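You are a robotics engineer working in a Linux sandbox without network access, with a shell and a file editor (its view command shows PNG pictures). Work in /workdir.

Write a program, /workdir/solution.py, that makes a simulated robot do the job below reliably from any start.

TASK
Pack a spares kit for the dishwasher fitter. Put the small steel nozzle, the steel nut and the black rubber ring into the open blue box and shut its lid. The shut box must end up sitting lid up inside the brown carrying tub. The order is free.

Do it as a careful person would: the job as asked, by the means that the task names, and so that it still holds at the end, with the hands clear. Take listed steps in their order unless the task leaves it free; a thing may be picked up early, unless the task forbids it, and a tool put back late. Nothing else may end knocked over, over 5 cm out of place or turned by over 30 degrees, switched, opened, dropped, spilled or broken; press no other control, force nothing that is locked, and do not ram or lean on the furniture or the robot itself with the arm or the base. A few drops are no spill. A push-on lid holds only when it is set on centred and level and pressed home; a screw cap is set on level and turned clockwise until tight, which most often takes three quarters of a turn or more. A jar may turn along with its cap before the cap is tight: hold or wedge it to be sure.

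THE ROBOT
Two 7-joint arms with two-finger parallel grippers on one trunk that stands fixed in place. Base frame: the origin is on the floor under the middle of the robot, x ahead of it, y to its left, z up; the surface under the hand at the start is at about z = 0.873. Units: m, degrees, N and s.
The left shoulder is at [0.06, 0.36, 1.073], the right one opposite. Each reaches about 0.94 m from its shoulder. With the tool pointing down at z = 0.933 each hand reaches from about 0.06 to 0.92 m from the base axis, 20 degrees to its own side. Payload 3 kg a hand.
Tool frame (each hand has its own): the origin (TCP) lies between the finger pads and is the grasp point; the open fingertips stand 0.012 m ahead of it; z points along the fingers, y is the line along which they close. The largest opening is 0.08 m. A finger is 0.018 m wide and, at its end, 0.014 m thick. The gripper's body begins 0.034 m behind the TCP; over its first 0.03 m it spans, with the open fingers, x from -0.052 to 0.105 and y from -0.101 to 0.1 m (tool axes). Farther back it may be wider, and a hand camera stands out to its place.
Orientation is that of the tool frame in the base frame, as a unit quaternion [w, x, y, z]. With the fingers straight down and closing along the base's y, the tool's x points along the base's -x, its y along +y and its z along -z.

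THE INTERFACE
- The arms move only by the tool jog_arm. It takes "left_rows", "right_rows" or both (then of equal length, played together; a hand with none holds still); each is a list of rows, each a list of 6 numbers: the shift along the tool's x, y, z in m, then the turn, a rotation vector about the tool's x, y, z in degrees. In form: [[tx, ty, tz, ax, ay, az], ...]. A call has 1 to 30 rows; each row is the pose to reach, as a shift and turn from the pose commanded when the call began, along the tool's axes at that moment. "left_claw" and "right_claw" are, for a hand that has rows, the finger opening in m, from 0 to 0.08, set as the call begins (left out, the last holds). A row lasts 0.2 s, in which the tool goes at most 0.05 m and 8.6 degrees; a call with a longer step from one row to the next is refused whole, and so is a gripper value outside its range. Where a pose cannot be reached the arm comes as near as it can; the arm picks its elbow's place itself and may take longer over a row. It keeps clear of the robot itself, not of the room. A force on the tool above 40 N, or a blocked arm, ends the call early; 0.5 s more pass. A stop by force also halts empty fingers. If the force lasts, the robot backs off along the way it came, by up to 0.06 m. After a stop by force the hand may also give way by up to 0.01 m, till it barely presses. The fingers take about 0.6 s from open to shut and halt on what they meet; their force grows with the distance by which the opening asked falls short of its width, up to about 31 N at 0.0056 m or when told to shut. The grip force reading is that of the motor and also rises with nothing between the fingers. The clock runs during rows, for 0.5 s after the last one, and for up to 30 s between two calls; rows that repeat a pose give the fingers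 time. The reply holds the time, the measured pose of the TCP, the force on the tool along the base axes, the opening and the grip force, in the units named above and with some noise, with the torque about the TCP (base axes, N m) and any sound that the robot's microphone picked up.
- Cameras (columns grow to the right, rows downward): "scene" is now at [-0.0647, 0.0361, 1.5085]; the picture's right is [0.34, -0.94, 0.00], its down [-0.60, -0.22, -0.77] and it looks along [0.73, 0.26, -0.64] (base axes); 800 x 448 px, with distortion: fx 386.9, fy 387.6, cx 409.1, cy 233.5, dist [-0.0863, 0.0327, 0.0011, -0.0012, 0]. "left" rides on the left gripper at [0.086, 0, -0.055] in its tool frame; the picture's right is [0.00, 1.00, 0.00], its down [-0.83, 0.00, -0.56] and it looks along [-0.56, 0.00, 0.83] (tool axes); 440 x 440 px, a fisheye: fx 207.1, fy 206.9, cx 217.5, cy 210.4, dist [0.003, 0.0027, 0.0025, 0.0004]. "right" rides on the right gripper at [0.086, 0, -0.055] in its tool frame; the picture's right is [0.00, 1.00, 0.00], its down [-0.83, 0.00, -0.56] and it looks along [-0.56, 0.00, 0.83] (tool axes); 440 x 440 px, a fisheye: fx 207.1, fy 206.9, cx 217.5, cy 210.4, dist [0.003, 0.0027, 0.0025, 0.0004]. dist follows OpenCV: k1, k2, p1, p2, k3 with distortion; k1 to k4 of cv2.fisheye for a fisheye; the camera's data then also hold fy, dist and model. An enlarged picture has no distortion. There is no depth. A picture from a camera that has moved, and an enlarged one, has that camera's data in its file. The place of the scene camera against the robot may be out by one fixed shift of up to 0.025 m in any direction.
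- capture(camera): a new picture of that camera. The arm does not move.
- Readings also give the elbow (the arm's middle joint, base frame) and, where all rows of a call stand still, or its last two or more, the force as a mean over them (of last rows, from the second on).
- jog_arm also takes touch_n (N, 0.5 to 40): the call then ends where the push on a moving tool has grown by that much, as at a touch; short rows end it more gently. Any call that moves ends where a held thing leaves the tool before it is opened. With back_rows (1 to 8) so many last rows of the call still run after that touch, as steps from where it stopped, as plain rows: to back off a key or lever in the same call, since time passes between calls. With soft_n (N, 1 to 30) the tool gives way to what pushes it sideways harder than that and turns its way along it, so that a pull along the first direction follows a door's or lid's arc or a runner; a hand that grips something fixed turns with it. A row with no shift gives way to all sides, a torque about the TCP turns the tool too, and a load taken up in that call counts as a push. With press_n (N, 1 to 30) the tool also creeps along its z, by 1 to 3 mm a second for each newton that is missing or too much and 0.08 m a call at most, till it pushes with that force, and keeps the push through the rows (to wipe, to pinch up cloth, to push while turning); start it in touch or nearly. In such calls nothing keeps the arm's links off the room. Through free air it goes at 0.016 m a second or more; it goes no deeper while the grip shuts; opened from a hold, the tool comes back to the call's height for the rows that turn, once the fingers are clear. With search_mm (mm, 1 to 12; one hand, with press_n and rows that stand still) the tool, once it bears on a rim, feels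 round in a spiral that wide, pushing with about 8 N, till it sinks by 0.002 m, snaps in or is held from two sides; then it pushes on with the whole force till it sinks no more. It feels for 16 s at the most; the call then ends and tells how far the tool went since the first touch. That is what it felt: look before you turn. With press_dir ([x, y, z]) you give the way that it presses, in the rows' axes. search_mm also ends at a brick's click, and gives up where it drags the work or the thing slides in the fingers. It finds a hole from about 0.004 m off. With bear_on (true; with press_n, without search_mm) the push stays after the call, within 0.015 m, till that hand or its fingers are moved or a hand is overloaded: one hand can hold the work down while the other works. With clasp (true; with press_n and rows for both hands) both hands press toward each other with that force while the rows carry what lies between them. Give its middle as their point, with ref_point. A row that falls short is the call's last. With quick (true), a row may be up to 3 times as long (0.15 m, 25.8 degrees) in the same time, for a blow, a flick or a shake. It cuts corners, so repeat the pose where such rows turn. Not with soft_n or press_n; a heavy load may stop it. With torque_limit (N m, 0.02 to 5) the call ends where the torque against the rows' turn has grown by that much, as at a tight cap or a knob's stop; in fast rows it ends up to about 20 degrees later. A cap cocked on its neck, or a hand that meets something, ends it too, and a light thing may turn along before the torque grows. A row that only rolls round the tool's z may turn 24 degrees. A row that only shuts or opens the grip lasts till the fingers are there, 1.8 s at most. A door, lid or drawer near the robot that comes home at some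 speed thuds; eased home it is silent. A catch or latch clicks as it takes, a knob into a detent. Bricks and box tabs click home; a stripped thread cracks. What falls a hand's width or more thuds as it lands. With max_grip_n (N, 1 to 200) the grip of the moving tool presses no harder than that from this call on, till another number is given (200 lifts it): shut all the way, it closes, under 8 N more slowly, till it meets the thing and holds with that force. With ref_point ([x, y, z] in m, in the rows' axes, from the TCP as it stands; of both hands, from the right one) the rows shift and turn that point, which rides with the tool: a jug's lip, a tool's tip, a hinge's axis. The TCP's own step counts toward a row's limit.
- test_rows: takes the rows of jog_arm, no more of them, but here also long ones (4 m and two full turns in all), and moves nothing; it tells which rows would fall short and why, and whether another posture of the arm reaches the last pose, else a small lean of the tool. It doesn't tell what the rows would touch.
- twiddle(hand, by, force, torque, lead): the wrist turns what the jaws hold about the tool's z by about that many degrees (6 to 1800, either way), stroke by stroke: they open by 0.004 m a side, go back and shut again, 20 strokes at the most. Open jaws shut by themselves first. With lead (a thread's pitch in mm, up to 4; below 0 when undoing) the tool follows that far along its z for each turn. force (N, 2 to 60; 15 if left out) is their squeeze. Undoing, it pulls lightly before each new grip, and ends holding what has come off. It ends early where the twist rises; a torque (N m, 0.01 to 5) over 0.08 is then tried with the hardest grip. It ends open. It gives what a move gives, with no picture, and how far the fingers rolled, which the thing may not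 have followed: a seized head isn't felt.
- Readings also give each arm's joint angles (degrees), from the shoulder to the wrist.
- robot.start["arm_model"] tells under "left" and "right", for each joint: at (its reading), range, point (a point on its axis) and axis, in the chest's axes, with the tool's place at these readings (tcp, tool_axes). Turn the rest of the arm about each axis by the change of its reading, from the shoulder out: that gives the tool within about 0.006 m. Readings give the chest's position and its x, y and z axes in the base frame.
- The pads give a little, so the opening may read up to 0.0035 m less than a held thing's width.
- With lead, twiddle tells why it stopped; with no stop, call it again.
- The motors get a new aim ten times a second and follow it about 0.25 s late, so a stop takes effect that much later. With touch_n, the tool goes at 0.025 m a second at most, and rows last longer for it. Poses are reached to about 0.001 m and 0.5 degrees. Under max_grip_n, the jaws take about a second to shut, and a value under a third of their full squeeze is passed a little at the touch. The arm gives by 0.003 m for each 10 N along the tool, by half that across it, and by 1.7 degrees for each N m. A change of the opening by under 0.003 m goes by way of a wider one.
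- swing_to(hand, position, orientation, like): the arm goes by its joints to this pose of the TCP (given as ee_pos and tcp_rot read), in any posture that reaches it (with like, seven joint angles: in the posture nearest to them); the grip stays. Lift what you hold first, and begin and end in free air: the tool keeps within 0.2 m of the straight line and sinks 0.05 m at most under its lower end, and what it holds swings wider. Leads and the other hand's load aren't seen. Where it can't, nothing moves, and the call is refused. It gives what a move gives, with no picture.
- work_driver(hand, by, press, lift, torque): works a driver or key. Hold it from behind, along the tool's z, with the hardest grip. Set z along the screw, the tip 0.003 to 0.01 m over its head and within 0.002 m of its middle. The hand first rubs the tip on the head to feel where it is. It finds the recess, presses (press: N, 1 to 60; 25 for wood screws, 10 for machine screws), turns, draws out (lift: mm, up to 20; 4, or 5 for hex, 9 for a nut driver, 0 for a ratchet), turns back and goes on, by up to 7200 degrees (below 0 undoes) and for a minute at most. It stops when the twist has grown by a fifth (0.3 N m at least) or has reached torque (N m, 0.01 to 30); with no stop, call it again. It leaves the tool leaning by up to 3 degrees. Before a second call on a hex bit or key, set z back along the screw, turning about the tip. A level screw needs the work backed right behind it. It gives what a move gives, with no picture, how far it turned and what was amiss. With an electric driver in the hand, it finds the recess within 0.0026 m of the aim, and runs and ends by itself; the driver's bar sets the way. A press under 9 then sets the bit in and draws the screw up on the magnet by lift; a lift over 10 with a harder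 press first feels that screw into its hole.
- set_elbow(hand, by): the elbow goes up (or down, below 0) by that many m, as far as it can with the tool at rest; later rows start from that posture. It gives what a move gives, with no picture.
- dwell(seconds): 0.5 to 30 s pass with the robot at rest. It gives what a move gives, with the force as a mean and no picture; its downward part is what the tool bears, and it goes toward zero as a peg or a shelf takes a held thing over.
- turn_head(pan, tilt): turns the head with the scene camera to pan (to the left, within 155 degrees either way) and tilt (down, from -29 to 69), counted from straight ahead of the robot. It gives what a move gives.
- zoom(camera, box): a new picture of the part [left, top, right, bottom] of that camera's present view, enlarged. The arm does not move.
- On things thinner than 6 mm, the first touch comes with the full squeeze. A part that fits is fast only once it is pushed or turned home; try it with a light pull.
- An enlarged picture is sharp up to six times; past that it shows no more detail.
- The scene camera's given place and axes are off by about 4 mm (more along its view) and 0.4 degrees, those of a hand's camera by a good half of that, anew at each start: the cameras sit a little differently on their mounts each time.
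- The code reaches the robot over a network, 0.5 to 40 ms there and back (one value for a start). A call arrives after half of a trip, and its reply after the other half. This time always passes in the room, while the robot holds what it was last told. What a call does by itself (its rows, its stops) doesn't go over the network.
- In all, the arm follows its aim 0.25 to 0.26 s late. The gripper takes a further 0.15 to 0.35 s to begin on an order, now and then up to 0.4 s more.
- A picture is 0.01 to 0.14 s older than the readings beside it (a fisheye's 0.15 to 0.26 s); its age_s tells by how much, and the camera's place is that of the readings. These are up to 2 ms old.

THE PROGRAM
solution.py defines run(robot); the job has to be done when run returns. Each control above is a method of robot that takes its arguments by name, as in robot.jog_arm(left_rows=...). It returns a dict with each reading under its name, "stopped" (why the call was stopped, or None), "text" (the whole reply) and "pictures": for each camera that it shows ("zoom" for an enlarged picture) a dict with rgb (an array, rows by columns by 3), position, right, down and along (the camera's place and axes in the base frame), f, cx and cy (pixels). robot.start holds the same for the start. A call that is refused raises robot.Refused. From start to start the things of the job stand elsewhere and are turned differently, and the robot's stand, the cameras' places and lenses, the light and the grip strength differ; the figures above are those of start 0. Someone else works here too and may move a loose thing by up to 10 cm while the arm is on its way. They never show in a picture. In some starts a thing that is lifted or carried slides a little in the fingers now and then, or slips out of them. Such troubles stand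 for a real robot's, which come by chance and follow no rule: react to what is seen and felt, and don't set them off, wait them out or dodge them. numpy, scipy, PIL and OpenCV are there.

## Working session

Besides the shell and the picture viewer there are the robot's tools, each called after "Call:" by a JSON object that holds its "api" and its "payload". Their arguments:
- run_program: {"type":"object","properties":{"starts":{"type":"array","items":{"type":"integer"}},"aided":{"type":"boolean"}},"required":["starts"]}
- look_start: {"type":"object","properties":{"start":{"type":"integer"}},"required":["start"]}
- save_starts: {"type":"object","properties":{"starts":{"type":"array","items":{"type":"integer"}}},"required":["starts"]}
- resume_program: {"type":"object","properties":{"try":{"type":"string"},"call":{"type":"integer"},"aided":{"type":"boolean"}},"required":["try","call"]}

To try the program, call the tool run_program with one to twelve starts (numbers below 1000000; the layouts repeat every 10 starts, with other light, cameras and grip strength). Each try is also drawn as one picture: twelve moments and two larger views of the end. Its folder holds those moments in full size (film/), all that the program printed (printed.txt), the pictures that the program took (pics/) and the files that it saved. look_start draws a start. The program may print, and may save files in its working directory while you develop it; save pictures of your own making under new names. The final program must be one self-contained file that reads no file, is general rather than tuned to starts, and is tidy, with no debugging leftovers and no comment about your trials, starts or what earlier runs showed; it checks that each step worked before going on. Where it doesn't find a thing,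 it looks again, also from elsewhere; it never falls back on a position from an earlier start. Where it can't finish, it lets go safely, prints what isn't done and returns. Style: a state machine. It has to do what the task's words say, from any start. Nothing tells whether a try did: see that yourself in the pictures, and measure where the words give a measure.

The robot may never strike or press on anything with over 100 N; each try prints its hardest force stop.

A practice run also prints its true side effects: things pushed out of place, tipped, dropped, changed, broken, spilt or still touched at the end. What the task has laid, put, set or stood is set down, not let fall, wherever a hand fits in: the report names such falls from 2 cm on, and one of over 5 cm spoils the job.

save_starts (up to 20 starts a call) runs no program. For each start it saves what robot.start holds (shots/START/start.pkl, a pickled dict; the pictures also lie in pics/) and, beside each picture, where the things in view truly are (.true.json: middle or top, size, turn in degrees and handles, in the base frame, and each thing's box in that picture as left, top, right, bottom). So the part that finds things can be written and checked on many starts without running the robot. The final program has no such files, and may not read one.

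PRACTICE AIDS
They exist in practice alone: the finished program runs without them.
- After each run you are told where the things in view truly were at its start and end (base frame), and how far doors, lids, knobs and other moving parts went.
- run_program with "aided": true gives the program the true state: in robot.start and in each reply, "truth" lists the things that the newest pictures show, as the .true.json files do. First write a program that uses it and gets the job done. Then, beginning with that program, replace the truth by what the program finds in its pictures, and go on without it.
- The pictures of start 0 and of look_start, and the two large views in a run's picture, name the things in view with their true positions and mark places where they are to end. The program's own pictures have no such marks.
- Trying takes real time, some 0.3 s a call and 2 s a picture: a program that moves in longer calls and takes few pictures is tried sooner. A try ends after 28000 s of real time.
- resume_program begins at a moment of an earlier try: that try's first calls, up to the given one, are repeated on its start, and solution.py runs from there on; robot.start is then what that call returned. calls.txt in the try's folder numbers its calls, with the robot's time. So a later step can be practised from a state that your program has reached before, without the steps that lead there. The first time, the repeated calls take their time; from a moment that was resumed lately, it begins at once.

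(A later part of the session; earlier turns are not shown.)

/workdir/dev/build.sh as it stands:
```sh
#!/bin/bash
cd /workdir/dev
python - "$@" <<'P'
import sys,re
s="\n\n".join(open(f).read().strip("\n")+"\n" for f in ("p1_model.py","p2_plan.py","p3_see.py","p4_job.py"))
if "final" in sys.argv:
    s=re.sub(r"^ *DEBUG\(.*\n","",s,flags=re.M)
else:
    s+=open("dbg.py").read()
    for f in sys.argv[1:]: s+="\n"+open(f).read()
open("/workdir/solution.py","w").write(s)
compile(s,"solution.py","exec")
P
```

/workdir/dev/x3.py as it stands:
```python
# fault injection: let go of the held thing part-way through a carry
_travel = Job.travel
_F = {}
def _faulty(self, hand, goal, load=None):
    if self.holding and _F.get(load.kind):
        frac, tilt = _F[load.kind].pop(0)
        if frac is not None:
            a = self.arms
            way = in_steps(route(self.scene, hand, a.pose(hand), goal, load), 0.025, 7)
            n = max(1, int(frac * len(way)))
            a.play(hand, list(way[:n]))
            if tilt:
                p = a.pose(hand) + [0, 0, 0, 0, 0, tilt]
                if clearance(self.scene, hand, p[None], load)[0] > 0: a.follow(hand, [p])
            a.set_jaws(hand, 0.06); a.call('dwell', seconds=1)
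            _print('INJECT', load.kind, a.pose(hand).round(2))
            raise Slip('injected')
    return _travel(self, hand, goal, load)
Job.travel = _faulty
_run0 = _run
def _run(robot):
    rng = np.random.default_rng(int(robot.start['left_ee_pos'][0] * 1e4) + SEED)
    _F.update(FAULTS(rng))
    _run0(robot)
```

```bash
cd /workdir; cat dev/p2_plan.py
```

```text
# ---------------------------------------------------------------------------------------------
# Planning
# ---------------------------------------------------------------------------------------------

STANDOFF = 0.06  # a hand stops this far from its goal, looks, and goes on by touch
FREE_Z = COUNTER_Z + 0.225  # above this height the fingers pass over everything
TRAVEL_HEIGHTS = COUNTER_Z + np.array([0.08, 0.11, 0.15, 0.19, 0.225, 0.26])
REST = {hand: np.array([0.29, 0.52 * side, 1.27, 0, 0, 0]) for hand, side in SIDE.items()}
WALL_OPENING, WALL_DEPTH, WALL_ROLL = 0.03, 0.013, 8.5
PLACING_ERROR = 0.003
JAW_SLACK, WIDEST_OPENING = 0.018, 0.08
PITCHES, STEEP_PITCHES = (0, 12, -12, 24, -24), (36, -36, 48, -48)


@dataclass
class Load:
    """What goes along with a hand: its opening, and a part or the box if it holds one."""
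    opening: float
    part: Thing = None
    box_grip: np.ndarray = None

    @property
    def kind(self):
        return self.part.kind if self.part else "box"


@dataclass
class Transfer:
    """A planned move of a part or of the box: the hand's pose where it takes and where it leaves it."""
    hand: str
    take: np.ndarray
    leave: np.ndarray
    load: Load
    cost: float


def clearance(scene, hand, poses, load):
    """The gap between the arm with its load and all else, for each pose; -1 if out of reach."""
    gaps = np.full(len(poses), -1.0)
    easy = arm_posture(hand, poses)[0] if len(poses) else np.zeros(0, bool)
    if not easy.any():
        return gaps
    poses = poses[easy]
    centres, radii = arm_spheres(hand, poses, load.opening)
    fingers = 2 * len(FINGER_SPHERES)
    gap = np.min(centres[:, fingers:, 2] - radii[fingers:], axis=1) - COUNTER_Z - TUB_FLOOR
    if load.part:
        centres = np.concatenate([centres, poses[:, None, :3]], axis=1)
        radii = np.r_[radii, load.part.radius + 0.003]
    box = scene.box if load.box_grip is None else stance_under(poses, load.box_grip)[:, None]
    local = to_local(box, centres)
    x, y, z = np.moveaxis(centres - REST[OTHER[hand]][:3], -1, 0)
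    other_hand = corner_distance(np.hypot(x, y) - 0.12, -0.02 - z)
    nearest = np.min([scene.distance(centres), box_distance(local, scene.lid), other_hand,
                      *(thing.distance(local) for thing in scene.packed)], axis=0)
    gap = np.minimum(gap, np.min(nearest - radii, axis=1))
    if load.box_grip is not None:
        gap = np.minimum(gap, box_clearance(scene, box[:, 0]))
    gaps[easy] = gap + scene.slack
    return gaps


def box_clearance(scene, stances):
    """The gap between the box in each of these stances and all else."""
    hull = np.vstack(box_points(scene.lid, 0.02))
    gap = np.min(scene.distance(to_world(stances[:, None], hull)), axis=1)
    for thing in scene.loose:
        local = to_local(stances, thing.place + thing.height * UP)
        gap = np.minimum(gap, corner_distance(rim_distance(BOX_RIM, local) - thing.radius,
                                              -local[:, 2]))
    return gap - 0.01


def approach_clearance(scene, hand, poses, load):
    """The least gap on the straight way from the standoff to each pose."""
    gaps = clearance(scene, hand, poses, load)
    for distance in (STANDOFF, STANDOFF / 2):
        free = gaps > 0
        if free.any():
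            gaps[free] = np.minimum(gaps[free], clearance(scene, hand,
                                                          backed_off(poses[free], distance), load))
    return gaps


def in_steps(way, shift, turn):
    """The way cut into steps no longer than the shift and the turn, without its first pose."""
    steps = []
    for a, b in zip(way, way[1:]):
        size = max(np.linalg.norm(b[:3] - a[:3]) / shift, np.linalg.norm(b[3:] - a[3:]) / turn)
        steps.extend(np.linspace(a, b, int(np.ceil(size)) + 1)[1:])
    return np.array(steps or [way[-1]])


def is_free(scene, hand, way, load, least=0.0):
    return clearance(scene, hand, in_steps(way, 0.012, 5.0), load).min() > least


def climb(scene, hand, pose, height, load, least):
    """A pose at the height that the hand gets to on a free straight line, or None."""
    if pose[2] >= height:
        return pose
    homeward = unit((SHOULDER[hand] - pose[:3]) * [1, 1, 0])
    for direction in (UP, -tool_axes(pose)[:, 2], UP + 0.5 * homeward, UP + 1.2 * homeward):
        top = pose + np.r_[direction * (height - pose[2]) / direction[2], 0, 0, 0]
        if is_free(scene, hand, [pose, top], load, least):
            return top
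    return None


def way_out(scene, hand, pose, load):
    """The nearest free pose on a level line along which it gets no tighter; the pose itself if
    it is free or there is none."""
    angles = np.radians(range(0, 360, 30))
    lines = pose + np.arange(0, 0.08, 0.007)[:, None, None] * np.pad(
        np.column_stack([np.cos(angles), np.sin(angles)]), ((0, 0), (0, 4)))
    gaps = clearance(scene, hand, lines.reshape(-1, 6), load).reshape(-1, len(angles))
    free = (gaps > 0.004) & (np.minimum.accumulate(gaps) > gaps[0] - 0.002)
    return lines[free][0] if free.any() else pose


def route(scene, hand, start, goal, load):
    """A free way up, across and down from the start to the goal, or None. A load goes as low
    as it can, so that it hasn't far to fall; an empty hand goes over everything."""
    if min(start[2], goal[2]) >= FREE_Z:
        return [start, goal]
    ends = clearance(scene, hand, np.array([start, goal]), load)
    if ends[1] <= 0:
        return None
    out = way_out(scene, hand, start, load) if ends[0] <= 0 else start
    least = min(0.006, 0.8 * ends[1], max(clearance(scene, hand, out[None], load)[0] - 0.002, -0.006))
    loaded = load.part is not None or load.box_grip is not None
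    heights = TRAVEL_HEIGHTS if loaded else sorted(TRAVEL_HEIGHTS, key=lambda z: abs(z - FREE_Z))
    across = np.r_[np.cross(UP, unit((goal - start)[:3] * [1, 1, 0])), 0, 0, 0]
    for height in heights:
        first = climb(scene, hand, out, height, load, least)
        last = climb(scene, hand, goal, height, load, least)
        if first is None or last is None:
            continue
        for detour in (0, 0.07, -0.07, 0.14, -0.14):
            way = [first, (first + last) / 2 + detour * across, last]
            if is_free(scene, hand, way, load, least):
                return [start, out, *way, goal]
    return None


def can_come_to(scene, hand, pose, load):
    return route(scene, hand, REST[hand], backed_off(pose, STANDOFF), load) is not None


def with_whole_turns(poses):
    """The poses, each also with its yaw a whole turn more and less: the wrist may allow only one."""
    poses = poses.copy()
    poses[:, 3] = wrap(poses[:, 3])
    return np.concatenate([poses + [0, 0, 0, turn, 0, 0] for turn in (0, 360, -360)])


def awkwardness(scene, hand, poses, gaps):
    """A cost for small gaps, a leaning hand, a twisted wrist, a stretched arm and for being like
    a pose that has failed."""
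    twist = SIDE[hand] * (poses[:, 3] - bearing(hand, poses)) + 30
    reach = np.linalg.norm(arm_posture(hand, poses)[1] - SHOULDER[hand], axis=1)
    repeats = sum(np.linalg.norm((backed_off(poses, STANDOFF) - failure) / np.repeat([0.03, 30], 3), axis=1) < 1
                  for failure in scene.failures)
    return (200 * np.maximum(0.01 - gaps, 0) + np.abs(poses[:, 5]) / 25 + (twist / 180) ** 2
            + 20 * np.maximum(reach - 0.68, 0) + repeats)


def best_of(scene, hand, poses, load, count, extra=0.0):
    """The cheapest of the poses that can be approached, as pairs of cost and pose."""
    gaps = approach_clearance(scene, hand, poses, load)
    free = gaps > 0
    if not free.any():
        return []
    costs = awkwardness(scene, hand, poses[free], gaps[free]) + np.resize(extra, len(gaps))[free]
    return [(costs[i], poses[free][i]) for i in np.argsort(costs)[:count]]


def part_opening(part):
    return 2 * part.radius + JAW_SLACK


def pinch_height(pitch):
    """How high the TCP stands when the fingertips are just clear of a surface."""
    pitch = np.radians(np.abs(pitch))
    return FINGERTIP * np.cos(pitch) + 0.009 * np.sin(pitch) + 0.0015


def part_grips(scene, hand, part):
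    """For each lean of the hand, the best poses in which to pinch a loose part, a little off its
    middle if it lies against something. Steep leans are a last resort."""
    grips = []
    for pitch in PITCHES + (STEEP_PITCHES if scene.slack > 0 else ()):
        spots = np.array([[x, 0, pinch_height(pitch), 0, 0, pitch] for x in (0, 0.005, -0.005)])
        poses = np.vstack([pose_at(np.r_[part.place, yaw], spots) for yaw in range(-240, 241, 15)])
        grips += best_of(scene.without(part.kind), hand, poses, Load(part_opening(part)), 8,
                         600 * np.abs(spots[:, 0]))
    return grips


def part_drops(scene, hand, part):
    """For each lean of the hand, the best poses in which to set a part down in the box. The ends
    are filled first, which leaves room for the fingers with the last part."""
    spots = np.array([[x, y, BOX_FLOOR, yaw + flip, 0, 0]
                      for x in np.linspace(-0.06, 0.06, 13) for y in (-0.034, -0.022, -0.01, 0.004, 0.018)
                      for yaw in (-50, -25, 0, 25, 50) for flip in (90, 270)])
    misfit = 25 * (0.06 - np.abs(spots[:, 0])) + 20 * np.abs(spots[:, 1] + 0.01)
    drops = []
    for pitch in PITCHES:
        poses = with_whole_turns(pose_at(scene.box, spots + [0, 0, pinch_height(pitch), 0, 0, pitch]))
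        drops += best_of(scene.without(part.kind), hand, poses, Load(2 * part.radius, part), 10, misfit)
    return drops


def plan_packing(scene, part):
    """The best way for either hand to put the part into the box where it stands, or None.
    Where it can, the hand leans the same at both ends, so that the part stays level."""
    options = []
    load = Load(2 * part.radius, part)
    for hand in SIDE:
        grips = part_grips(scene, hand, part)
        drops = part_drops(scene, hand, part) if grips else []
        options += [Transfer(hand, take, leave, load, a + b + np.abs(take - leave)[3:] @ [0.005, 0, 0.15])
                    for (a, take), (b, leave) in product(grips, drops) if abs(take[5] - leave[5]) <= 36]
    return first_workable(scene.without(part.kind), scene, sorted(options, key=lambda t: t.cost))


def plan_all_packing(scene):
    """The first of a row of moves that pack all parts into the box where it stands, or None.
    The widest part goes first where it can, while the box has most room."""
    for part in sorted(scene.parts, key=lambda part: -part.radius):
        move = plan_packing(scene, part)
        if move is None:
            return None
        after = scene.with_packed(replace(part, place=move.leave[:3]))
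        if not after.parts or plan_all_packing(after):
            return move
    return None


def plan_any_packing(scene):
    return next(filter(None, (plan_packing(scene, part) for part in scene.parts)), None)


def first_workable(scene, scene_before, options):
    """The first transfer whose ways there, across and away are all free."""
    blocked = set()
    for move in islice((m for m in options if not {m.take.tobytes(), m.leave.tobytes()} & blocked), 12):
        empty = Load(move.load.opening)
        grip = move.load.box_grip
        after = scene if grip is None else replace(scene, box=stance_under(move.leave, grip))
        if not can_come_to(scene_before, move.hand, move.take, empty):
            blocked.add(move.take.tobytes())
        elif not can_come_to(after, move.hand, move.leave, empty):
            blocked.add(move.leave.tobytes())
        elif route(scene, move.hand, backed_off(move.take, STANDOFF),
                   backed_off(move.leave, STANDOFF), move.load):
            return move
    return None


def wall_grips():
    """Grips on the front and side walls in the box's frame, rolled to lie flat on the sloping
    wall so that the box hangs level, each with a cost for the twist that it puts on the pads."""
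    inset = BOX_WALL / 2 + BOX_TAPER * WALL_DEPTH
    spots = [(x, inset - BOX_RIM[1], 0, 14 * abs(x)) for x in np.linspace(-0.069, 0.069, 7)]
    spots += [(side * (BOX_RIM[0] - inset), y, 90 * side, 0.3 + 14 * (0.025 - y))
              for side in (1, -1) for y in (0.025, 0.005, -0.015, -0.034)]
    grips = [([x, y, BOX_HEIGHT - WALL_DEPTH, yaw + flip, -WALL_ROLL if flip else WALL_ROLL, pitch], cost)
             for (x, y, yaw, cost), flip, pitch in product(spots, (0, 180), PITCHES)]
    return np.array([grip for grip, _ in grips]), np.array([cost for _, cost in grips])


def box_grips(scene, hand):
    """The best grips on the box where it stands: cost, the hand's pose and its pose against the box."""
    grips, costs = wall_grips()
    poses = with_whole_turns(pose_at(scene.box, grips))
    return [(cost, pose, pose_against(scene.box, pose))
            for cost, pose in best_of(scene, hand, poses, Load(WALL_OPENING), 40, costs)]


def box_drops(scene, hand, grip, stances, costs):
    """The best poses in which a hand with this grip sets the box down in one of the stances."""
    poses = with_whole_turns(pose_at(stances, np.tile(grip, (len(stances), 1))))
    return best_of(scene, hand, poses, Load(WALL_OPENING, box_grip=grip), 60, costs)


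def tub_stances(scene):
    """Stances for the box on the tub's floor, with a cost for lying off its middle."""
    spots = np.array(list(product(np.arange(-0.12, 0.121, 0.02), (0, -0.02, 0.02, -0.04, 0.04),
                                  (0, 90, 180, 270))))
    places = to_world(scene.tub, np.column_stack([spots[:, :2], np.full(len(spots), TUB_FLOOR)]))
    stances = np.column_stack([places, scene.tub[3] + spots[:, 2]])
    free = box_clearance(scene, stances) > 0
    return stances[free], 4 * np.linalg.norm(spots[free, :2], axis=1)


def counter_stances(scene):
    """Free stances for the box on the counter, cheapest near the middle with the lid to the back."""
    stances = np.array([[x, y, COUNTER_Z, yaw] for x in scene.lip_x + np.arange(0.1, 0.39, 0.04)
                        for y in np.arange(-0.44, 0.2, 0.04) for yaw in range(-180, 180, 30)])
    stances = stances[~scene.in_tub(stances)]
    stances = stances[box_clearance(scene, stances) > 0.005]
    return stances, (6 * np.linalg.norm(stances[:, :2] - [0.58, -0.05], axis=1)
                     + np.abs(wrap(stances[:, 3] + 90)) / 120)


def plan_box_move(scene, stances, costs, suits, tries):
    """The best way to carry the box to one of the stances after which the scene suits, or None."""
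    options = {}
    for hand in SIDE:
        for a, take, grip in box_grips(scene, hand):
            for b, leave in box_drops(scene, hand, grip, stances, costs):
                x, y, _, yaw = stance_under(leave, grip)
                options.setdefault((round(x, 3), round(y, 3), round(yaw) % 360), []).append(
                    Transfer(hand, take, leave, Load(WALL_OPENING, box_grip=grip),
                             a + b + abs(take[3] - leave[3]) / 200))
    groups = [sorted(group, key=lambda t: t.cost) for group in options.values()]
    unsuited = []
    for group in sorted(groups, key=lambda group: group[0].cost):
        stance = stance_under(group[0].leave, group[0].load.box_grip)
        if any(np.linalg.norm(stance[:2] - other[:2]) < 0.03 and abs(wrap(stance[3] - other[3])) < 5
               for other in unsuited):
            continue
        move = first_workable(scene, scene, group)
        if move and suits(replace(scene, box=stance)):
            return move
        unsuited.append(stance)
        if len(unsuited) == tries:
            break
    return None


def plan_box_into_tub(scene, tries=10):
    """A way to carry the box into the tub so that the rest of the job can be done there."""
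    def suits(after):
        return ((not after.parts or plan_all_packing(after))
                and plan_lid_push(after) and plan_lid_press(after))

    return plan_box_move(scene, *tub_stances(scene), suits, tries)


def plan_next_move(scene):
    """The next transfer of a part or of the box. The box is rather packed on the counter than in
    the tub, where a part that slips may roll out of reach."""
    def shift_until(suits):
        return plan_box_move(scene, *counter_stances(scene), suits, 20)

    def packs_with_ease(after):
        return plan_all_packing(replace(after, slack=after.slack - PLACING_ERROR))

    if not scene.parts:
        return plan_box_into_tub(scene) or shift_until(lambda after: plan_box_into_tub(after, 3))
    return (plan_all_packing(scene) or shift_until(packs_with_ease) or plan_box_into_tub(scene)
            or plan_any_packing(scene) or shift_until(plan_any_packing))


def plan_lid_swing(scene, arcs, extra, load):
    """A hand and the best of these ways round the hinge, which are given in the box's frame, or
    None. The hand touches the lid from the second pose on, so only the first has to clear it."""
    ways = with_whole_turns(pose_at(scene.box, arcs.reshape(-1, 6))).reshape(-1, *arcs.shape[1:])
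    options = []
    for hand in SIDE:
        gaps = approach_clearance(scene, hand, ways[:, 0], load)
        for poses in ways.swapaxes(0, 1)[3::2]:
            free = gaps > 0
            gaps[free] = np.minimum(gaps[free], clearance(replace(scene, lid=0), hand, poses[free], load))
        costs = awkwardness(scene, hand, ways[:, 0], gaps) + np.resize(extra, len(gaps))
        options += [(costs[i], hand, ways[i]) for i in np.flatnonzero(gaps > 0)]
    for _, hand, way in sorted(options, key=lambda option: option[0])[:8]:
        if can_come_to(scene, hand, way[0], load):
            return hand, way
    return None


def plan_lid_push(scene):
    """A hand and its way for pushing the lid over from behind with shut fingers, or None. The
    push ends well past the angle from which the lid sinks by its own weight."""
    arcs = np.array([[[*swung([x, HINGE_Y - LID_LENGTH + 0.016, HINGE_Z + LID_DEPTH + 0.014], angle),
                       yaw, 0, pitch] for angle in np.linspace(LID_OPEN + 9, LID_OPEN - 50, 8)]
                     for x, yaw, pitch in product((0, 0.05, -0.05), range(0, 360, 30), PITCHES)])
    return plan_lid_swing(scene, arcs, 5 * np.abs(arcs[:, 0, 0]), Load(0))


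def plan_lid_lift(scene):
    """A hand and its way for opening a lid that has fallen shut, or None. The way begins in front
    of the rib; the corners of the fingertips pinch the rib's ends and take it round the hinge."""
    if scene.distance(to_world(scene.box, box_points(LID_OPEN, 0.02)[1])).min() < 0:
        return None
    path = [RIB - [0, 0.02, 0]] + [swung(RIB, angle) for angle in np.linspace(0, LID_OPEN - 4, 9)]
    arcs = []
    for side, lean in product((1, -1), (0, 12, 24)):
        pose = np.array([0, 0, 0, 90 * side, 0, -lean * side])
        corner = tool_axes(pose) @ [-0.006 * side, 0, 0.01]
        arcs.append([np.r_[point - corner, pose[3:]] for point in path])
    return plan_lid_swing(scene, np.array(arcs), 0.0, Load(WIDEST_OPENING))


def plan_lid_press(scene):
    """A hand and the pose in which its shut fingers stand just over the shut lid's catch, or None."""
    shut = replace(scene, lid=0)
    spots = np.array([[0, y, SHUT_HEIGHT + pinch_height(pitch), yaw, 0, pitch]
                      for y in (-0.045, -0.03) for yaw in range(0, 360, 30)
                      for pitch in (0, 12, -12)])
    poses = with_whole_turns(pose_at(scene.box, spots))
    best = [(cost, hand, pose) for hand in SIDE for cost, pose in best_of(shut, hand, poses, Load(0), 4)]
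    for _, hand, pose in sorted(best, key=lambda option: option[0]):
        if can_come_to(shut, hand, pose, Load(0)):
            return hand, pose
    return None


def plan_viewpoint(scene, spots, weights, hand_in_use):
    """The hand and the pose from which its camera looks down on most of the spots, and which of
    them it shows; None if no pose shows any."""
    best, most = None, 0.0
    for hand, side in SIDE.items():
        poses = np.array([[x, side * y, z, side * yaw, 0, 0] for x, y, z, yaw in product(
            np.arange(0.44, 0.81, 0.06), np.arange(-0.2, 0.5, 0.095), (1.24, 1.17), (0, -90))])
        for pose in poses[arm_posture(hand, poses)[0]]:
            eye = pose[:3] + tool_axes(pose) @ CAMERA_PLACE
            rays = unit(spots - eye)
            worth = weights * (-rays[:, 2]) ** 3 * (1.0 if hand == hand_in_use else 0.8)
            shown = ((-rays[:, 2] > np.cos(np.radians(35)))
                     & (rays @ tool_axes(pose) @ CAMERA_AXIS > np.cos(np.radians(48))))
            if worth @ shown > most:
                shown[shown] = scene.in_sight(eye, spots[shown], 0.012)
                if worth @ shown > most:
                    best, most = (hand, pose, shown), worth @ shown
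    return best


def plan_tiles(spots, weights, half):
    """Squares that cover the spots, the worthiest first: the middle of each, and the spots in it.
    Stray spots are left for another viewpoint."""
    near = np.abs(spots[:, None] - spots).max(axis=2) < half
    left = np.ones(len(spots), bool)
    tiles = []
    while left.any():
        inside = near[np.argmax(near @ (weights * left))] & left
        if tiles and inside.sum() < 12:
            break
        tiles.append(((spots[inside].min(axis=0) + spots[inside].max(axis=0)) / 2, inside))
        left &= ~inside
    return tiles
```

```bash
cd /workdir; cat dev/p3_see.py; cat dev/dbg.py dev/summ.py
```

```text
# ---------------------------------------------------------------------------------------------
# Seeing
# ---------------------------------------------------------------------------------------------

FIELD_OF_VIEW = np.radians(57)  # from a hand camera's axis
BODY_EDGE = np.radians(66)  # from the fingers' direction; beyond it the gripper's body is in the way
WORST_MISFIT = 0.17
GRAIN, PATCH_MARGIN = 0.0008, 0.035
LEAST_LUMP = 0.22

# The circles that an upright thing shows: radius, height, and a weight that is above zero where
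# the circle is darker inside than outside.
CIRCLES = {
    "ring": [(0.0135, 0.002, -1), (0.024, 0.002, 1)],
    "nut": [(0.015, 0.007, -2), (0.008, 0.015, -1), (0.019, 0.006, 0.5)],
    "nozzle": [(0.002, 0.024, 1), (0.007, 0.0225, -1), (0.0105, 0.0055, -1), (0.014, 0.005, 0.5)],
    "foot": [(0.022, 0.004, 1), (0.016, 0.018, 1), (0.0085, 0.019, -1), (0.0045, 0.042, -0.5)]}


def ramp(values, low, high):
    return np.clip((values - low) / (high - low), 0, 1)


class View:
    """A picture of a hand camera, with the colours taken against the gripper's white body."""

    def __init__(self, picture, pose, opening, white=None):
        self.picture, self.eye = picture, np.array(picture["position"])
        self.axes = np.array([picture["right"], picture["down"], picture["along"]]).T
        self.lens = picture["dist"] if picture.get("model") == "fisheye" else None
        self.focal = np.array([picture["f"], picture.get("fy", picture["f"])])
        self.centre = np.array([picture["cx"], picture["cy"]]) - 0.5
        rgb = picture["rgb"].astype(np.float32)
        self.shape = rgb.shape[:2]
        rays = self.rays(np.moveaxis(np.indices(self.shape)[::-1], 0, -1))
        x, _, z = np.moveaxis(rays @ tool_axes(pose), -1, 0)
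        lean, off_axis = np.arctan2(-x, z), np.arccos(np.clip(rays @ self.axes[:, 2], -1, 1))
        if white is None:
            white = np.median(rgb[(lean > BODY_EDGE + 0.2) & (off_axis < FIELD_OF_VIEW)], axis=0)
        self.white = white
        self.usable = (off_axis < FIELD_OF_VIEW) & (lean < BODY_EDGE)
        for side in (1, -1):
            finger = np.array(list(product((-0.011, 0.011), (-0.002, 0.017), (0.013, -0.01)))
                              + list(product((-0.013, 0.013), (0.004, 0.03), (-0.02, -0.036))))
            finger = (finger + [0, opening / 2, 0]) * [1, side, 1]
            self.usable &= self.silhouette([pose[:3] + finger @ tool_axes(pose).T]) == 0
        self.grey = (rgb / white).mean(axis=2).astype(np.float32)
        red, green, blue = np.moveaxis(np.log(cv2.GaussianBlur(rgb, (0, 0), 0.8) / white + 0.02), -1, 0)
        self.blue = (ramp(blue - red, 0.15, 0.45) * self.usable).astype(np.float32)
        self.brown = (ramp(red - green, 0.13, 0.21) * self.usable).astype(np.float32)

    def bent(self, angle):
        """How the fisheye stretches an angle from its axis."""
        return 1 + sum(k * np.minimum(angle, 1.2) ** (2 * n + 2) for n, k in enumerate(self.lens))

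    def pixels(self, points):
        local = (points - self.eye) @ self.axes
        flat, depth = local[..., :2], local[..., 2:]
        if self.lens is None:
            return self.centre + self.focal * flat / np.maximum(depth, 1e-3)
        angle = np.arctan2(np.linalg.norm(flat, axis=-1, keepdims=True), depth)
        return self.centre + self.focal * unit(flat) * angle * self.bent(angle)

    def rays(self, pixels):
        flat = (pixels - self.centre) / self.focal
        radius = np.linalg.norm(flat, axis=-1, keepdims=True)
        angle = np.arctan(radius) if self.lens is None else radius / self.bent(radius)
        return np.concatenate([unit(flat) * np.sin(angle), np.cos(angle)], axis=-1) @ self.axes.T

    def place(self, pixels, z):
        """Where the pixels' rays meet the level z."""
        rays = self.rays(pixels)
        return self.eye + rays * (z - self.eye[2]) / np.minimum(rays[..., 2:], -1e-3)

    def silhouette(self, solids, onto=None):
        """A mask of the pixels that convex solids cover, each given by points of its hull."""
        mask = np.zeros(self.shape, np.uint8) if onto is None else onto
        for points in solids:
            rays = unit(points - self.eye)
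            middle = unit(rays.mean(axis=0))
            across = unit(np.cross(middle, self.axes[:, 0]))
            flat = rays @ np.array([across, np.cross(middle, across)]).T / (1 + rays @ middle)[:, None]
            flat /= np.maximum(1 - dot(flat, flat), 0.01)
            hull = points[cv2.convexHull(flat.astype(np.float32), returnPoints=False)[:, 0]]
            edge = np.linspace(hull, np.roll(hull, -1, axis=0), 6, endpoint=False, axis=1)
            corners = np.clip(self.pixels(edge.reshape(-1, 3)), -2000, 2000)
            cv2.fillPoly(mask, [np.round(16 * corners).astype(np.int32)], 1, shift=4)
        return mask


def misfit(evidence, solids, mirrored):
    """The pixels that the solids get wrong, as a share of those that they should cover. The
    steel counter mirrors what stands on it, so the colour may also show in the mirror image."""
    mirror = [points * [1, 1, -1] + 2 * COUNTER_Z * UP for points in solids] if mirrored else []
    wrong = total = 0.0
    for view, coloured, plain, amount in evidence:
        mask = view.silhouette(solids)
        wrong += cv2.mean(plain, mask)[0] * cv2.countNonZero(mask)
        view.silhouette(mirror, onto=mask)
        wrong += amount - cv2.mean(coloured, mask)[0] * cv2.countNonZero(mask)
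        total += amount
    return wrong / (total + 1)


def descend(cost, guess, steps, tries):
    """The least cost near the guess, and where it is."""
    guess, steps = np.array(guess, float), np.array(steps, float)
    found = optimize.minimize(lambda x: cost(guess + x * steps), 0 * guess, method="Nelder-Mead",
                              options={"initial_simplex": np.eye(len(guess) + 1, len(guess), -1),
                                       "maxfev": tries, "xatol": 0.01, "fatol": 1e-4})
    return found.fun, guess + found.x * steps


def fit_stance(evidence, shape, guesses, mirrored):
    """The least misfit of a shape near any of the guessed stances, and its stance there."""
    def stance(free):
        return np.insert(free, 2, guesses[0][2])

    def cost(free):
        return misfit(evidence, [to_world(stance(free), solid) for solid in shape], mirrored)

    rough = [descend(cost, np.delete(guess, 2), [0.04, 0.04, 15], 50) for guess in guesses]
    least, best = descend(cost, min(rough, key=lambda fit: fit[0])[1], [0.008, 0.008, 3], 100)
    return least, stance(best)


def middle_of(views, colours, z):
    """Roughly where the coloured thing is, or None if the pictures hardly show the colour."""
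    places = np.vstack([view.place(np.argwhere(colour > 0.9)[:, ::-1], z)
                        for view, colour in zip(views, colours)])
    return np.median(places, axis=0) if len(places) > 500 else None


def find_tub(views, guess=None):
    """The tub's stance, near the guess or anywhere; None if the pictures don't show it."""
    middle = middle_of(views, [view.brown for view in views], COUNTER_Z + TUB_HEIGHT / 2)
    if middle is None:
        return None
    evidence = [(view, view.brown, (view.usable - view.brown) * (1 - view.blue), view.brown.sum())
                for view in views]
    foot = outline(TUB_RIM, TUB_FLANGE + TUB_TAPER * TUB_HEIGHT, 0, 0.03)
    shape = [np.vstack([foot, outline(TUB_RIM, 0, TUB_HEIGHT, 0.02)])]
    anywhere = [[*middle[:2], COUNTER_Z, yaw] for yaw in range(0, 180, 45)]
    cost, stance = fit_stance(evidence, shape, anywhere if guess is None else [guess], True)
    DEBUG("tub", cost, stance)
    return stance if cost < WORST_MISFIT else None


def find_box(views, tub, guess=None, lids=(LID_OPEN, 0.0)):
    """The box's stance, near the guess or anywhere, and which of these angles its lid has;
    None if the pictures don't show it."""
    middle = middle_of(views, [view.blue for view in views], COUNTER_Z + BOX_HEIGHT)
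    if middle is None:
        return None
    in_tub = inside_tub(tub, middle if guess is None else guess)
    mouth = [to_world(tub, outline(TUB_RIM, TUB_FLANGE, TUB_HEIGHT, 0.02))]
    evidence = []
    for view in views:
        hidden = view.brown * (1 - view.silhouette(mouth)) if in_tub else view.brown
        evidence.append((view, view.blue, (view.usable - view.blue) * (1 - hidden), view.blue.sum()))
    anywhere = [[*middle[:2], COUNTER_Z + TUB_FLOOR * in_tub, yaw] for yaw in range(0, 360, 45)]
    guesses = anywhere if guess is None else [guess]
    fits = [(*fit_stance(evidence, box_points(lid, 0.012), guesses, not in_tub), lid) for lid in lids]
    DEBUG("box", *[x for f in fits for x in f])
    cost, stance, lid = min(fits, key=lambda fit: fit[0])
    return (stance, lid) if cost < WORST_MISFIT else None


def find_lip(views):
    """The x of the inner edge of the counter's front lip. It is found together with the lip's
    bright front edge and the dark line of the rail at the back."""
    xs = np.arange(0.2, 1.1, 0.002)
    slopes = []
    for view in views:
        grid = np.meshgrid(xs, view.eye[1] + np.arange(-0.15, 0.15, 0.004),
                           [COUNTER_Z + LIP_HEIGHT], indexing="ij")
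        pixels = view.pixels(np.concatenate(grid, axis=-1)).astype(np.float32)
        grey = cv2.remap(view.grey, pixels, None, cv2.INTER_LINEAR)
        bare = cv2.remap(view.usable - view.blue - view.brown, pixels, None, cv2.INTER_LINEAR) > 0.5
        slopes.append(np.ma.array(np.gradient(np.log(grey + 0.03), axis=0), mask=~bare))
    slope = np.clip(np.ma.median(np.ma.hstack(slopes), axis=1).filled(0), -0.2, 0.2)
    edges = {-LIP_WIDTH: 1, 0: -1, LIP_TO_RAIL - 0.008: -1, LIP_TO_RAIL + 0.008: 1}
    return xs[np.argmax(sum(sign * np.interp(xs + at, xs, slope) for at, sign in edges.items()))]


def blurred(image, spread):
    return cv2.GaussianBlur(image, (0, 0), spread / GRAIN)


class Patch:
    """A level square round a point, as a view shows it, redrawn as if seen from straight above."""

    def __init__(self, view, middle, half):
        steps = np.arange(-half - PATCH_MARGIN, half + PATCH_MARGIN, GRAIN)
        offsets = np.concatenate(np.meshgrid(steps, steps, [0.0], indexing="ij"), axis=-1)
        self.points = middle + offsets
        self.eye = (view.eye - self.points[0, 0]) / GRAIN
        self.pixels = view.pixels(self.points).astype(np.float32)
        self.usable = ((np.abs(offsets).max(axis=2) < half + 0.01)
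                       & (self.redrawn(view.usable.astype(np.float32)) > 0.5))
        grey = self.redrawn(cv2.GaussianBlur(view.grey, (0, 0), 0.9), cv2.BORDER_REPLICATE)
        self.light = np.log(grey + 0.03)
        self.coloured = self.redrawn(view.blue + view.brown)
        slopes = np.array(np.gradient(blurred(self.light, 0.00056)))
        self.edges = slopes / (np.hypot(*slopes) + 0.024)

    def redrawn(self, image, border=cv2.BORDER_CONSTANT):
        return cv2.remap(image, self.pixels, None, cv2.INTER_LINEAR, borderMode=border)

    def swell(self, height):
        """How much larger a thing at this height looks than one on the level."""
        return self.eye[2] / (self.eye[2] - height / GRAIN)

    def at_height(self, image, height):
        """The image redrawn so that what is at this height lies over its own place."""
        swell = self.swell(height)
        warp = np.column_stack([swell * np.eye(2), (1 - swell) * self.eye[1::-1]])
        return cv2.warpAffine(image, warp, image.shape, flags=cv2.INTER_LINEAR | cv2.WARP_INVERSE_MAP)

    def circle(self, radius, height):
        """For each place, how well the edges follow a circle over it: 1 if it is darker inside all
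        round, -1 if it is brighter."""
        radius = radius * self.swell(height) / GRAIN
        offsets = np.indices((2 * int(radius) + 7,) * 2) - int(radius) - 3
        distance = np.hypot(*offsets) + 1e-9
        band = np.exp(-0.65 * (distance - radius) ** 2)
        return self.at_height(sum(cv2.filter2D(edges, -1, band / band.sum() * offset / distance)
                                  for edges, offset in zip(self.edges, offsets)), height)

    def lumps(self):
        """For each place, how much brighter it is than the darkest bit of its surroundings on
        every side, unless it is blue or brown: bare steel shows so, however it lies."""
        light, reach = blurred(self.light, 0.0015), int(0.02 / GRAIN)
        sides = []
        for angle in np.radians(range(0, 360, 30)):
            ends = reach + np.outer((0.01, 0.019), (np.cos(angle), np.sin(angle))) / GRAIN
            spoke = np.zeros((2 * reach + 1,) * 2, np.uint8)
            sides.append(cv2.erode(light, cv2.line(spoke, *np.round(ends).astype(int).tolist(), 1)))
        return (blurred(self.light, 0.005) - np.max(sides, axis=0)) * (1 - blurred(self.coloured, 0.003))

    def middle_of_lump(self, place):
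        for _ in range(4):
            distance = np.linalg.norm(self.points - place, axis=2)
            outside = np.median(self.light[(0.016 < distance) & (distance < 0.02)])
            weights = ramp(self.light - outside, 0.05, 0.22) * (distance < 0.016) + 1e-3 * (distance < 0.002)
            place = np.tensordot(weights, self.points, 2) / weights.sum()
        return place

    def peaks(self, scores, least):
        """The scores and places of the best spots."""
        found = (scores == ndimage.maximum_filter(scores, 25)) & (scores > least) & self.usable
        return zip(scores[found], self.points[found])


def sight_upright(view, scene, middle, half, least):
    """All that looks like an upright small thing in a square, as pairs of score and thing."""
    patch = Patch(view, middle, half)
    sightings = []
    for kind, circles in CIRCLES.items():
        scores = sum(weight * patch.circle(radius, height) for radius, height, weight in circles)
        for score, place in patch.peaks(scores / np.abs(circles)[:, 2].sum(), least):
            place = view.place(view.pixels(place), scene.level(place))
            sightings.append((score, Thing(kind, place, *SIZES[kind])))
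    return sightings


def sight_fallen(view, scene, middle, half):
    """All that may be a fallen nut or nozzle in a square, with scores below any upright thing's."""
    patch = Patch(view, middle, half)
    sightings = []
    for score, place in patch.peaks(patch.lumps(), LEAST_LUMP):
        lift = FALLEN_SIZE[1] / 2
        place = view.place(view.pixels(patch.middle_of_lump(place)), scene.level(place) + lift) - lift * UP
        sightings += [(min(score / 2, 0.4), Thing(kind, place, *FALLEN_SIZE, upright=False))
                      for kind in ("nut", "nozzle")]
    return sightings


def likeliest(sightings):
    """The best sighting of each kind, where no better one takes up its place."""
    things = []
    for score, thing in sorted(sightings, key=lambda sighting: -sighting[0]):
        if all(thing.kind != other.kind and np.linalg.norm(thing.place - other.place)
               > 0.7 * (thing.radius + other.radius) for other in things):
            things.append(thing)
    return things


import pickle, time
_OUT = open("trace.txt", "w")
def _fmt(x):
    if isinstance(x, np.ndarray): return "[" + " ".join(f"{v:.3f}" if abs(v) < 2 else f"{v:.1f}" for v in x.ravel()) + "]"
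    if isinstance(x, (float, np.floating)): return f"{x:.3f}"
    return str(x)
def DEBUG(*a):
    _OUT.write(" ".join(_fmt(x) for x in a) + "\n"); _OUT.flush()
_LOG = []
_call = Arms.call
def _logged(self, control, **k):
    r = _call(self, control, **k)
    _LOG.append((control, k, r))
    if control == "jog_arm":
        h = "left" if "left_rows" in k else "right"
        ex = {a: str(b)[:120] for a, b in r.items() if a not in self.robot.start and "mean" not in a and "allow" not in a and "stop" not in a}
        DEBUG("  ", len(_LOG) - 1, r["t"], h[0], self.pose(h), "F", r[h + "_contact_force"], "w", r[h + "_grip_width"], r[h + "_finger_force"], (r["stopped"] or "")[:100], ex or "")
    else: DEBUG("  ", len(_LOG) - 1, control, k.get("box", ""))
    return r
Arms.call = _logged
_print = print
def print(*a):
    DEBUG("PRINT", *a); _print(len(_LOG) - 1, *a)
_run = run
def run(robot):
    _LOG.append(("start", {}, robot.start)); t = time.process_time()
    try: _run(robot)
    finally:
        pickle.dump(_LOG, open("log.pkl", "wb"))
        _print("cpu", round(time.process_time() - t), "pics", sum(l[0] in ("zoom", "capture") for l in _LOG))
import sys,re,glob,numpy as np
for d in sorted(sum((glob.glob(f'/workdir/runs/{a}*') for a in sys.argv[1:]),[])):
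    out=[]; L=open(d+'/trace.txt').read().split('\n'); st=''
    for l in L:
        if l.startswith('STATE'): st=l[6:]
        if l.startswith('move'):
            w=l.split(); nums=[np.array(x.split(),float) for x in re.findall(r'\[([^\]]*)\]',l)]; lv=nums[1]
            out.append(f'| {w[1][0]}.{w[2]}'+(f'^{nums[0][5]:.0f}' if nums[0][5] else ''))
        if l.startswith('shift'):
            n=np.array(re.findall(r'\[([^\]]*)\]',l)[0].split(),float); s=np.hypot(*n[:2])*1000
            if s>5: out.append(f's{s:.0f}')
        if st=='put_down' and 'as much as' in l:
            z=float(re.findall(r'\[([^\]]*)\]',l)[0].split()[2]); e=(z-lv[2])*1000
            if abs(e)>2.5: out.append(f'z{e:+.0f}')
        if l.startswith('PRINT') and 'kit is packed' not in l: out.append('!'+l[6:].replace('stopped in row','row').replace('; the commanded pose is now the measured one','')[:60])
        if l.startswith('STATE lift_lid'): out.append('| OPEN')
    print(d.split('/')[-1],' '.join(out))
```

```bash
cd /workdir; cat > dev/f_a.py <<'E'
SEED = 3
def FAULTS(rng): return {'nozzle': [(rng.uniform(0, 1), 20)], 'box': [(rng.uniform(0.0, 1.0), 0)]}
E
dev/build.sh x3.py f_a.py
```

```text
(no output)
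```

Call:
{"api": "run_program", "payload": {"starts": [20,21,22,23,25,26,27,28], "aided": true}}

```text
start 20: the program ran to its end; ended at 614 s after 264 calls; force stops 0; side effects: none; picture: runs/035_start20/film.png
truly, at the start (base frame, m): rinse nozzle middle [0.512, 0.023, 0.885], turned 102.0 degrees; lunch box middle [0.647, -0.067, 0.894], turned 114.0 degrees; wash arm nut middle [0.416, -0.21, 0.881], turned -173.0 degrees; drain seal middle [0.445, -0.27, 0.876], turned 76.0 degrees; clearing tub middle [0.65, 0.35, 0.938], turned -86.0 degrees; lunch box lid middle [0.545, -0.112, 0.983], turned to 105.0 degrees (shut 0.0, open 105.0)
truly, at the end (base frame, m): rinse nozzle middle [0.699, 0.306, 0.892], turned -112.0 degrees; lunch box middle [0.65, 0.353, 0.899], turned 4.0 degrees; wash arm nut middle [0.715, 0.336, 0.89], turned -27.0 degrees; drain seal middle [0.61, 0.339, 0.885], turned 143.0 degrees; clearing tub middle [0.65, 0.35, 0.938], turned -86.0 degrees; lunch box lid middle [0.65, 0.351, 0.945], turned to -0.0 degrees (shut 0.0, open 105.0)
truly, parts that move: lunch box lid turns from 0 (shut) to 105 (open) degrees: 105 at the start, -0 to 105 on the way, -0 at the end
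INJECT box [ 0.58 -0.04  0.96 -6.67 -8.74  0.07]
46 carry: injected
102 grip: stopped in row 4 (left hand): the held thing left the tool; the commanded pose is now the measured one
INJECT nozzle [ 0.6  -0.11  0.95 -5.87  0.24 20.09]
199 carry: injected
264 The kit is packed, shut and in the tub.
cpu 151 pics 91

start 21: the program ran to its end; ended at 607 s after 290 calls; force stops 0; side effects: none; picture: runs/035_start21/film.png
truly, at the start (base frame, m): rinse nozzle middle [0.554, -0.099, 0.885], turned -155.0 degrees; lunch box middle [0.744, -0.11, 0.894], turned 53.0 degrees; wash arm nut middle [0.556, -0.351, 0.881], turned -78.0 degrees; drain seal middle [0.748, -0.417, 0.876], turned -98.0 degrees; clearing tub middle [0.634, 0.369, 0.938], turned 179.0 degrees; lunch box lid middle [0.655, -0.043, 0.983], turned to 105.0 degrees (shut 0.0, open 105.0)
truly, at the end (base frame, m): rinse nozzle middle [0.618, 0.401, 0.891], turned -173.0 degrees; lunch box middle [0.631, 0.365, 0.899], turned 89.0 degrees; wash arm nut middle [0.64, 0.316, 0.89], turned -39.0 degrees; drain seal middle [0.645, 0.409, 0.885], turned 24.0 degrees; clearing tub middle [0.634, 0.369, 0.938], turned 179.0 degrees; lunch box lid middle [0.634, 0.365, 0.945], turned to -0.0 degrees (shut 0.0, open 105.0)
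truly, parts that move: lunch box lid turns from 0 (shut) to 105 (open) degrees: 105 at the start, -0 to 105 on the way, -0 at the end
INJECT nozzle [ 0.63 -0.22  1.02 64.03  0.09  7.92]
94 carry: injected
INJECT box [ 0.65 -0.14  0.96 21.27  8.98 -0.05]
166 carry: injected
209 inspect: a part that was set down is not to be seen in the box
290 The nozzle was set down in the box, but couldn't be made out there afterwards.
290 The kit is packed, shut and in the tub.
cpu 164 pics 118

start 22: the program ran to its end; ended at 533 s after 239 calls; force stops 0; side effects: none; picture: runs/035_start22/film.png
truly, at the start (base frame, m): rinse nozzle middle [0.47, 0.05, 0.885], turned -171.0 degrees; lunch box middle [0.718, -0.005, 0.894], turned -68.0 degrees; wash arm nut middle [0.538, -0.097, 0.881], turned 72.0 degrees; drain seal middle [0.632, -0.299, 0.876], turned 143.0 degrees; clearing tub middle [0.666, 0.424, 0.938], turned -74.0 degrees; lunch box lid middle [0.821, 0.037, 0.983], turned to 105.0 degrees (shut 0.0, open 105.0)
truly, at the end (base frame, m): rinse nozzle middle [0.646, 0.278, 0.894], turned 84.0 degrees; lunch box middle [0.718, 0.331, 0.899], turned -165.0 degrees; wash arm nut middle [0.671, 0.27, 0.89], turned 120.0 degrees; drain seal middle [0.671, 0.306, 0.885], turned 56.0 degrees; clearing tub middle [0.666, 0.424, 0.938], turned -74.0 degrees; lunch box lid middle [0.718, 0.333, 0.945], turned to -0.0 degrees (shut 0.0, open 105.0)
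truly, parts that move: lunch box lid turns from 0 (shut) to 105 (open) degrees: 105 at the start, -0 to 105 on the way, -0 at the end
INJECT nozzle [ 0.71  0.02  0.95 -2.29  0.    0.  ]
90 carry: injected
INJECT box [ 6.6000e-01  2.1000e-01  1.0600e+00 -1.2101e+02  8.8300e+00  1.0000e-02]
144 carry: injected
193 inspect: the box or its lid is not where it should be
239 The kit is packed, shut and in the tub.
cpu 95 pics 68

start 23: the program ran to its end; ended at 458 s after 198 calls; force stops 1, the hardest at 40 N; side effects: staff lunch box was dropped, not set down; lunch box was let fall 9 cm into its place; picture: runs/035_start23/film.png
truly, at the start (base frame, m): rinse nozzle middle [0.388, -0.007, 0.885], turned -129.0 degrees; lunch box middle [0.685, -0.115, 0.894], turned 44.0 degrees; wash arm nut middle [0.453, -0.111, 0.881], turned 1.0 degrees; drain seal middle [0.586, -0.39, 0.876], turned 72.0 degrees; clearing tub middle [0.555, 0.333, 0.938], turned -107.0 degrees; lunch box lid middle [0.607, -0.035, 0.983], turned to 105.0 degrees (shut 0.0, open 105.0); levelling foot middle [0.674, -0.444, 0.894], turned -90.0 degrees
truly, at the end (base frame, m): lunch box middle [0.623, -0.025, 0.894], turned 22.0 degrees; clearing tub middle [0.555, 0.334, 0.938], turned -107.0 degrees; lunch box lid middle [0.624, -0.028, 0.94], turned to -0.0 degrees (shut 0.0, open 105.0)
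truly, parts that move: lunch box lid turns from 0 (shut) to 105 (open) degrees: 105 at the start, -0 to 105 on the way, -0 at the end
56 grip: stopped in row 10 (right hand): the force on the tool passed its limit at 40 N (the readings are from after the stop); the commanded pose is now the measured one
INJECT nozzle [  0.66  -0.15   1.06 108.79  -0.4    8.04]
116 carry: injected
INJECT box [ 6.700e-01 -4.000e-02  1.060e+00  2.596e+01  8.710e+00 -1.000e-02]
147 carry: injected
164 lift_lid: no free way was found to open the lid
180 lift_lid: no free way was found to open the lid
196 lift_lid: no free way was found to open the lid
198 Not done: the box is not in the tub; the lid is not pressed shut.
cpu 130 pics 69

start 25: the program ran to its end; ended at 682 s after 336 calls; force stops 0; side effects: staff lunch box was dropped, not set down; lunch box was let fall 14 cm into its place; picture: runs/035_start25/film.png
truly, at the start (base frame, m): rinse nozzle middle [0.53, -0.303, 0.885], turned 146.0 degrees; lunch box middle [0.764, -0.236, 0.894], turned 103.0 degrees; wash arm nut middle [0.487, -0.205, 0.881], turned -70.0 degrees; drain seal middle [0.591, -0.456, 0.876], turned -135.0 degrees; clearing tub middle [0.585, 0.318, 0.938], turned -105.0 degrees; lunch box lid middle [0.655, -0.261, 0.983], turned to 105.0 degrees (shut 0.0, open 105.0)
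truly, at the end (base frame, m): rinse nozzle middle [0.542, 0.397, 0.892], turned 143.0 degrees; lunch box middle [0.576, 0.34, 0.899], turned -106.0 degrees; drain seal middle [0.565, 0.38, 0.885], turned 106.0 degrees; clearing tub middle [0.585, 0.318, 0.938], turned -105.0 degrees; lunch box lid middle [0.573, 0.341, 0.945], turned to -0.0 degrees (shut 0.0, open 105.0)
truly, parts that move: lunch box lid turns from 0 (shut) to 105 (open) degrees: 105 at the start, -0 to 105 on the way, -0 at the end
36 carry: stopped in row 5 (right hand): the held thing left the tool; the commanded pose is now the measured one
74 grip: stopped in row 5 (right hand): the held thing left the tool; the commanded pose is now the measured one
INJECT nozzle [  0.71  -0.23   1.1  141.28  -0.17  19.58]
163 carry: injected
INJECT box [  0.57   0.24   1.06 -15.67   8.85 -11.81]
240 carry: injected
336 The kit is packed, shut and in the tub.
cpu 181 pics 146

start 26: the program ran to its end; ended at 506 s after 216 calls; force stops 0; side effects: none; picture: runs/035_start26/film.png
truly, at the start (base frame, m): rinse nozzle middle [0.574, -0.425, 0.885], turned 12.0 degrees; lunch box middle [0.685, -0.26, 0.894], turned 84.0 degrees; wash arm nut middle [0.441, -0.189, 0.881], turned 0.0 degrees; drain seal middle [0.807, -0.416, 0.876], turned -78.0 degrees; clearing tub middle [0.655, 0.159, 0.938], turned 86.0 degrees; lunch box lid middle [0.574, -0.248, 0.983], turned to 105.0 degrees (shut 0.0, open 105.0)
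truly, at the end (base frame, m): lunch box middle [0.675, 0.16, 0.899], turned -26.0 degrees; clearing tub middle [0.655, 0.159, 0.938], turned 86.0 degrees; lunch box lid middle [0.674, 0.157, 0.945], turned to -0.0 degrees (shut 0.0, open 105.0)
truly, parts that move: lunch box lid turns from 0 (shut) to 105 (open) degrees: 105 at the start, -0 to 105 on the way, -0 at the end
INJECT nozzle [ 5.800e-01 -4.400e-01  9.500e-01  1.049e+02  4.000e-02  7.850e+00]
88 carry: injected
INJECT box [ 0.76 -0.24  1.06 79.43  8.81 -0.16]
140 carry: injected
188 inspect: the box or its lid is not where it should be
216 The kit is packed, shut and in the tub.
cpu 96 pics 59

start 27: the program ran to its end; ended at 440 s after 196 calls; force stops 0; side effects: none; picture: runs/035_start27/film.png
truly, at the start (base frame, m): rinse nozzle middle [0.558, -0.194, 0.885], turned -77.0 degrees; lunch box middle [0.761, -0.211, 0.894], turned 177.0 degrees; wash arm nut middle [0.414, -0.145, 0.881], turned -167.0 degrees; drain seal middle [0.57, -0.423, 0.876], turned 85.0 degrees; clearing tub middle [0.624, 0.155, 0.938], turned -8.0 degrees; lunch box lid middle [0.756, -0.323, 0.983], turned to 105.0 degrees (shut 0.0, open 105.0); levelling foot middle [0.724, -0.556, 0.894], turned -90.0 degrees
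truly, at the end (base frame, m): rinse nozzle middle [0.658, 0.207, 0.892], turned 59.0 degrees; lunch box middle [0.645, 0.156, 0.899], turned 172.0 degrees; wash arm nut middle [0.591, 0.203, 0.89], turned 91.0 degrees; drain seal middle [0.688, 0.16, 0.885], turned 56.0 degrees; clearing tub middle [0.624, 0.155, 0.938], turned -8.0 degrees; lunch box lid middle [0.645, 0.159, 0.945], turned to -0.0 degrees (shut 0.0, open 105.0)
truly, parts that move: lunch box lid turns from 0 (shut) to 105 (open) degrees: 105 at the start, -0 to 105 on the way, -0 at the end
INJECT nozzle [ 0.67 -0.19  0.95 40.54 -0.13 19.94]
90 carry: injected
INJECT box [  0.65  -0.22   1.06 -92.36   8.65 -11.95]
124 carry: injected
196 The kit is packed, shut and in the tub.
cpu 76 pics 61

start 28: the program ran to its end; ended at 440 s after 220 calls; force stops 0; side effects: nozzle was dropped, not set down; staff lunch box was dropped, not set down; rinse nozzle was let fall 13 cm into its place; lunch box was let fall 12 cm into its place; picture: runs/035_start28/film.png
truly, at the start (base frame, m): rinse nozzle middle [0.439, -0.297, 0.885], turned -9.0 degrees; lunch box middle [0.632, -0.222, 0.894], turned 78.0 degrees; wash arm nut middle [0.626, -0.466, 0.881], turned -144.0 degrees; drain seal middle [0.792, -0.39, 0.876], turned 177.0 degrees; clearing tub middle [0.69, 0.2, 0.938], turned -98.0 degrees; lunch box lid middle [0.522, -0.2, 0.983], turned to 105.0 degrees (shut 0.0, open 105.0)
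truly, at the end (base frame, m): rinse nozzle middle [0.682, 0.146, 0.892], turned -127.0 degrees; lunch box middle [0.692, 0.174, 0.899], turned -7.0 degrees; wash arm nut middle [0.747, 0.147, 0.89], turned 127.0 degrees; drain seal middle [0.652, 0.163, 0.885], turned 74.0 degrees; clearing tub middle [0.69, 0.2, 0.938], turned -98.0 degrees; lunch box lid middle [0.692, 0.171, 0.945], turned to -0.0 degrees (shut 0.0, open 105.0)
truly, parts that move: lunch box lid turns from 0 (shut) to 105 (open) degrees: 105 at the start, -0 to 105 on the way, -0 at the end
INJECT nozzle [ 6.1000e-01 -2.5000e-01  1.0200e+00  1.3222e+02 -7.0000e-02  8.3700e+00]
86 carry: injected
INJECT box [ 0.68  0.11  1.04 -7.84  8.6   0.25]
148 carry: injected
220 The kit is packed, shut and in the tub.
cpu 99 pics 85
```

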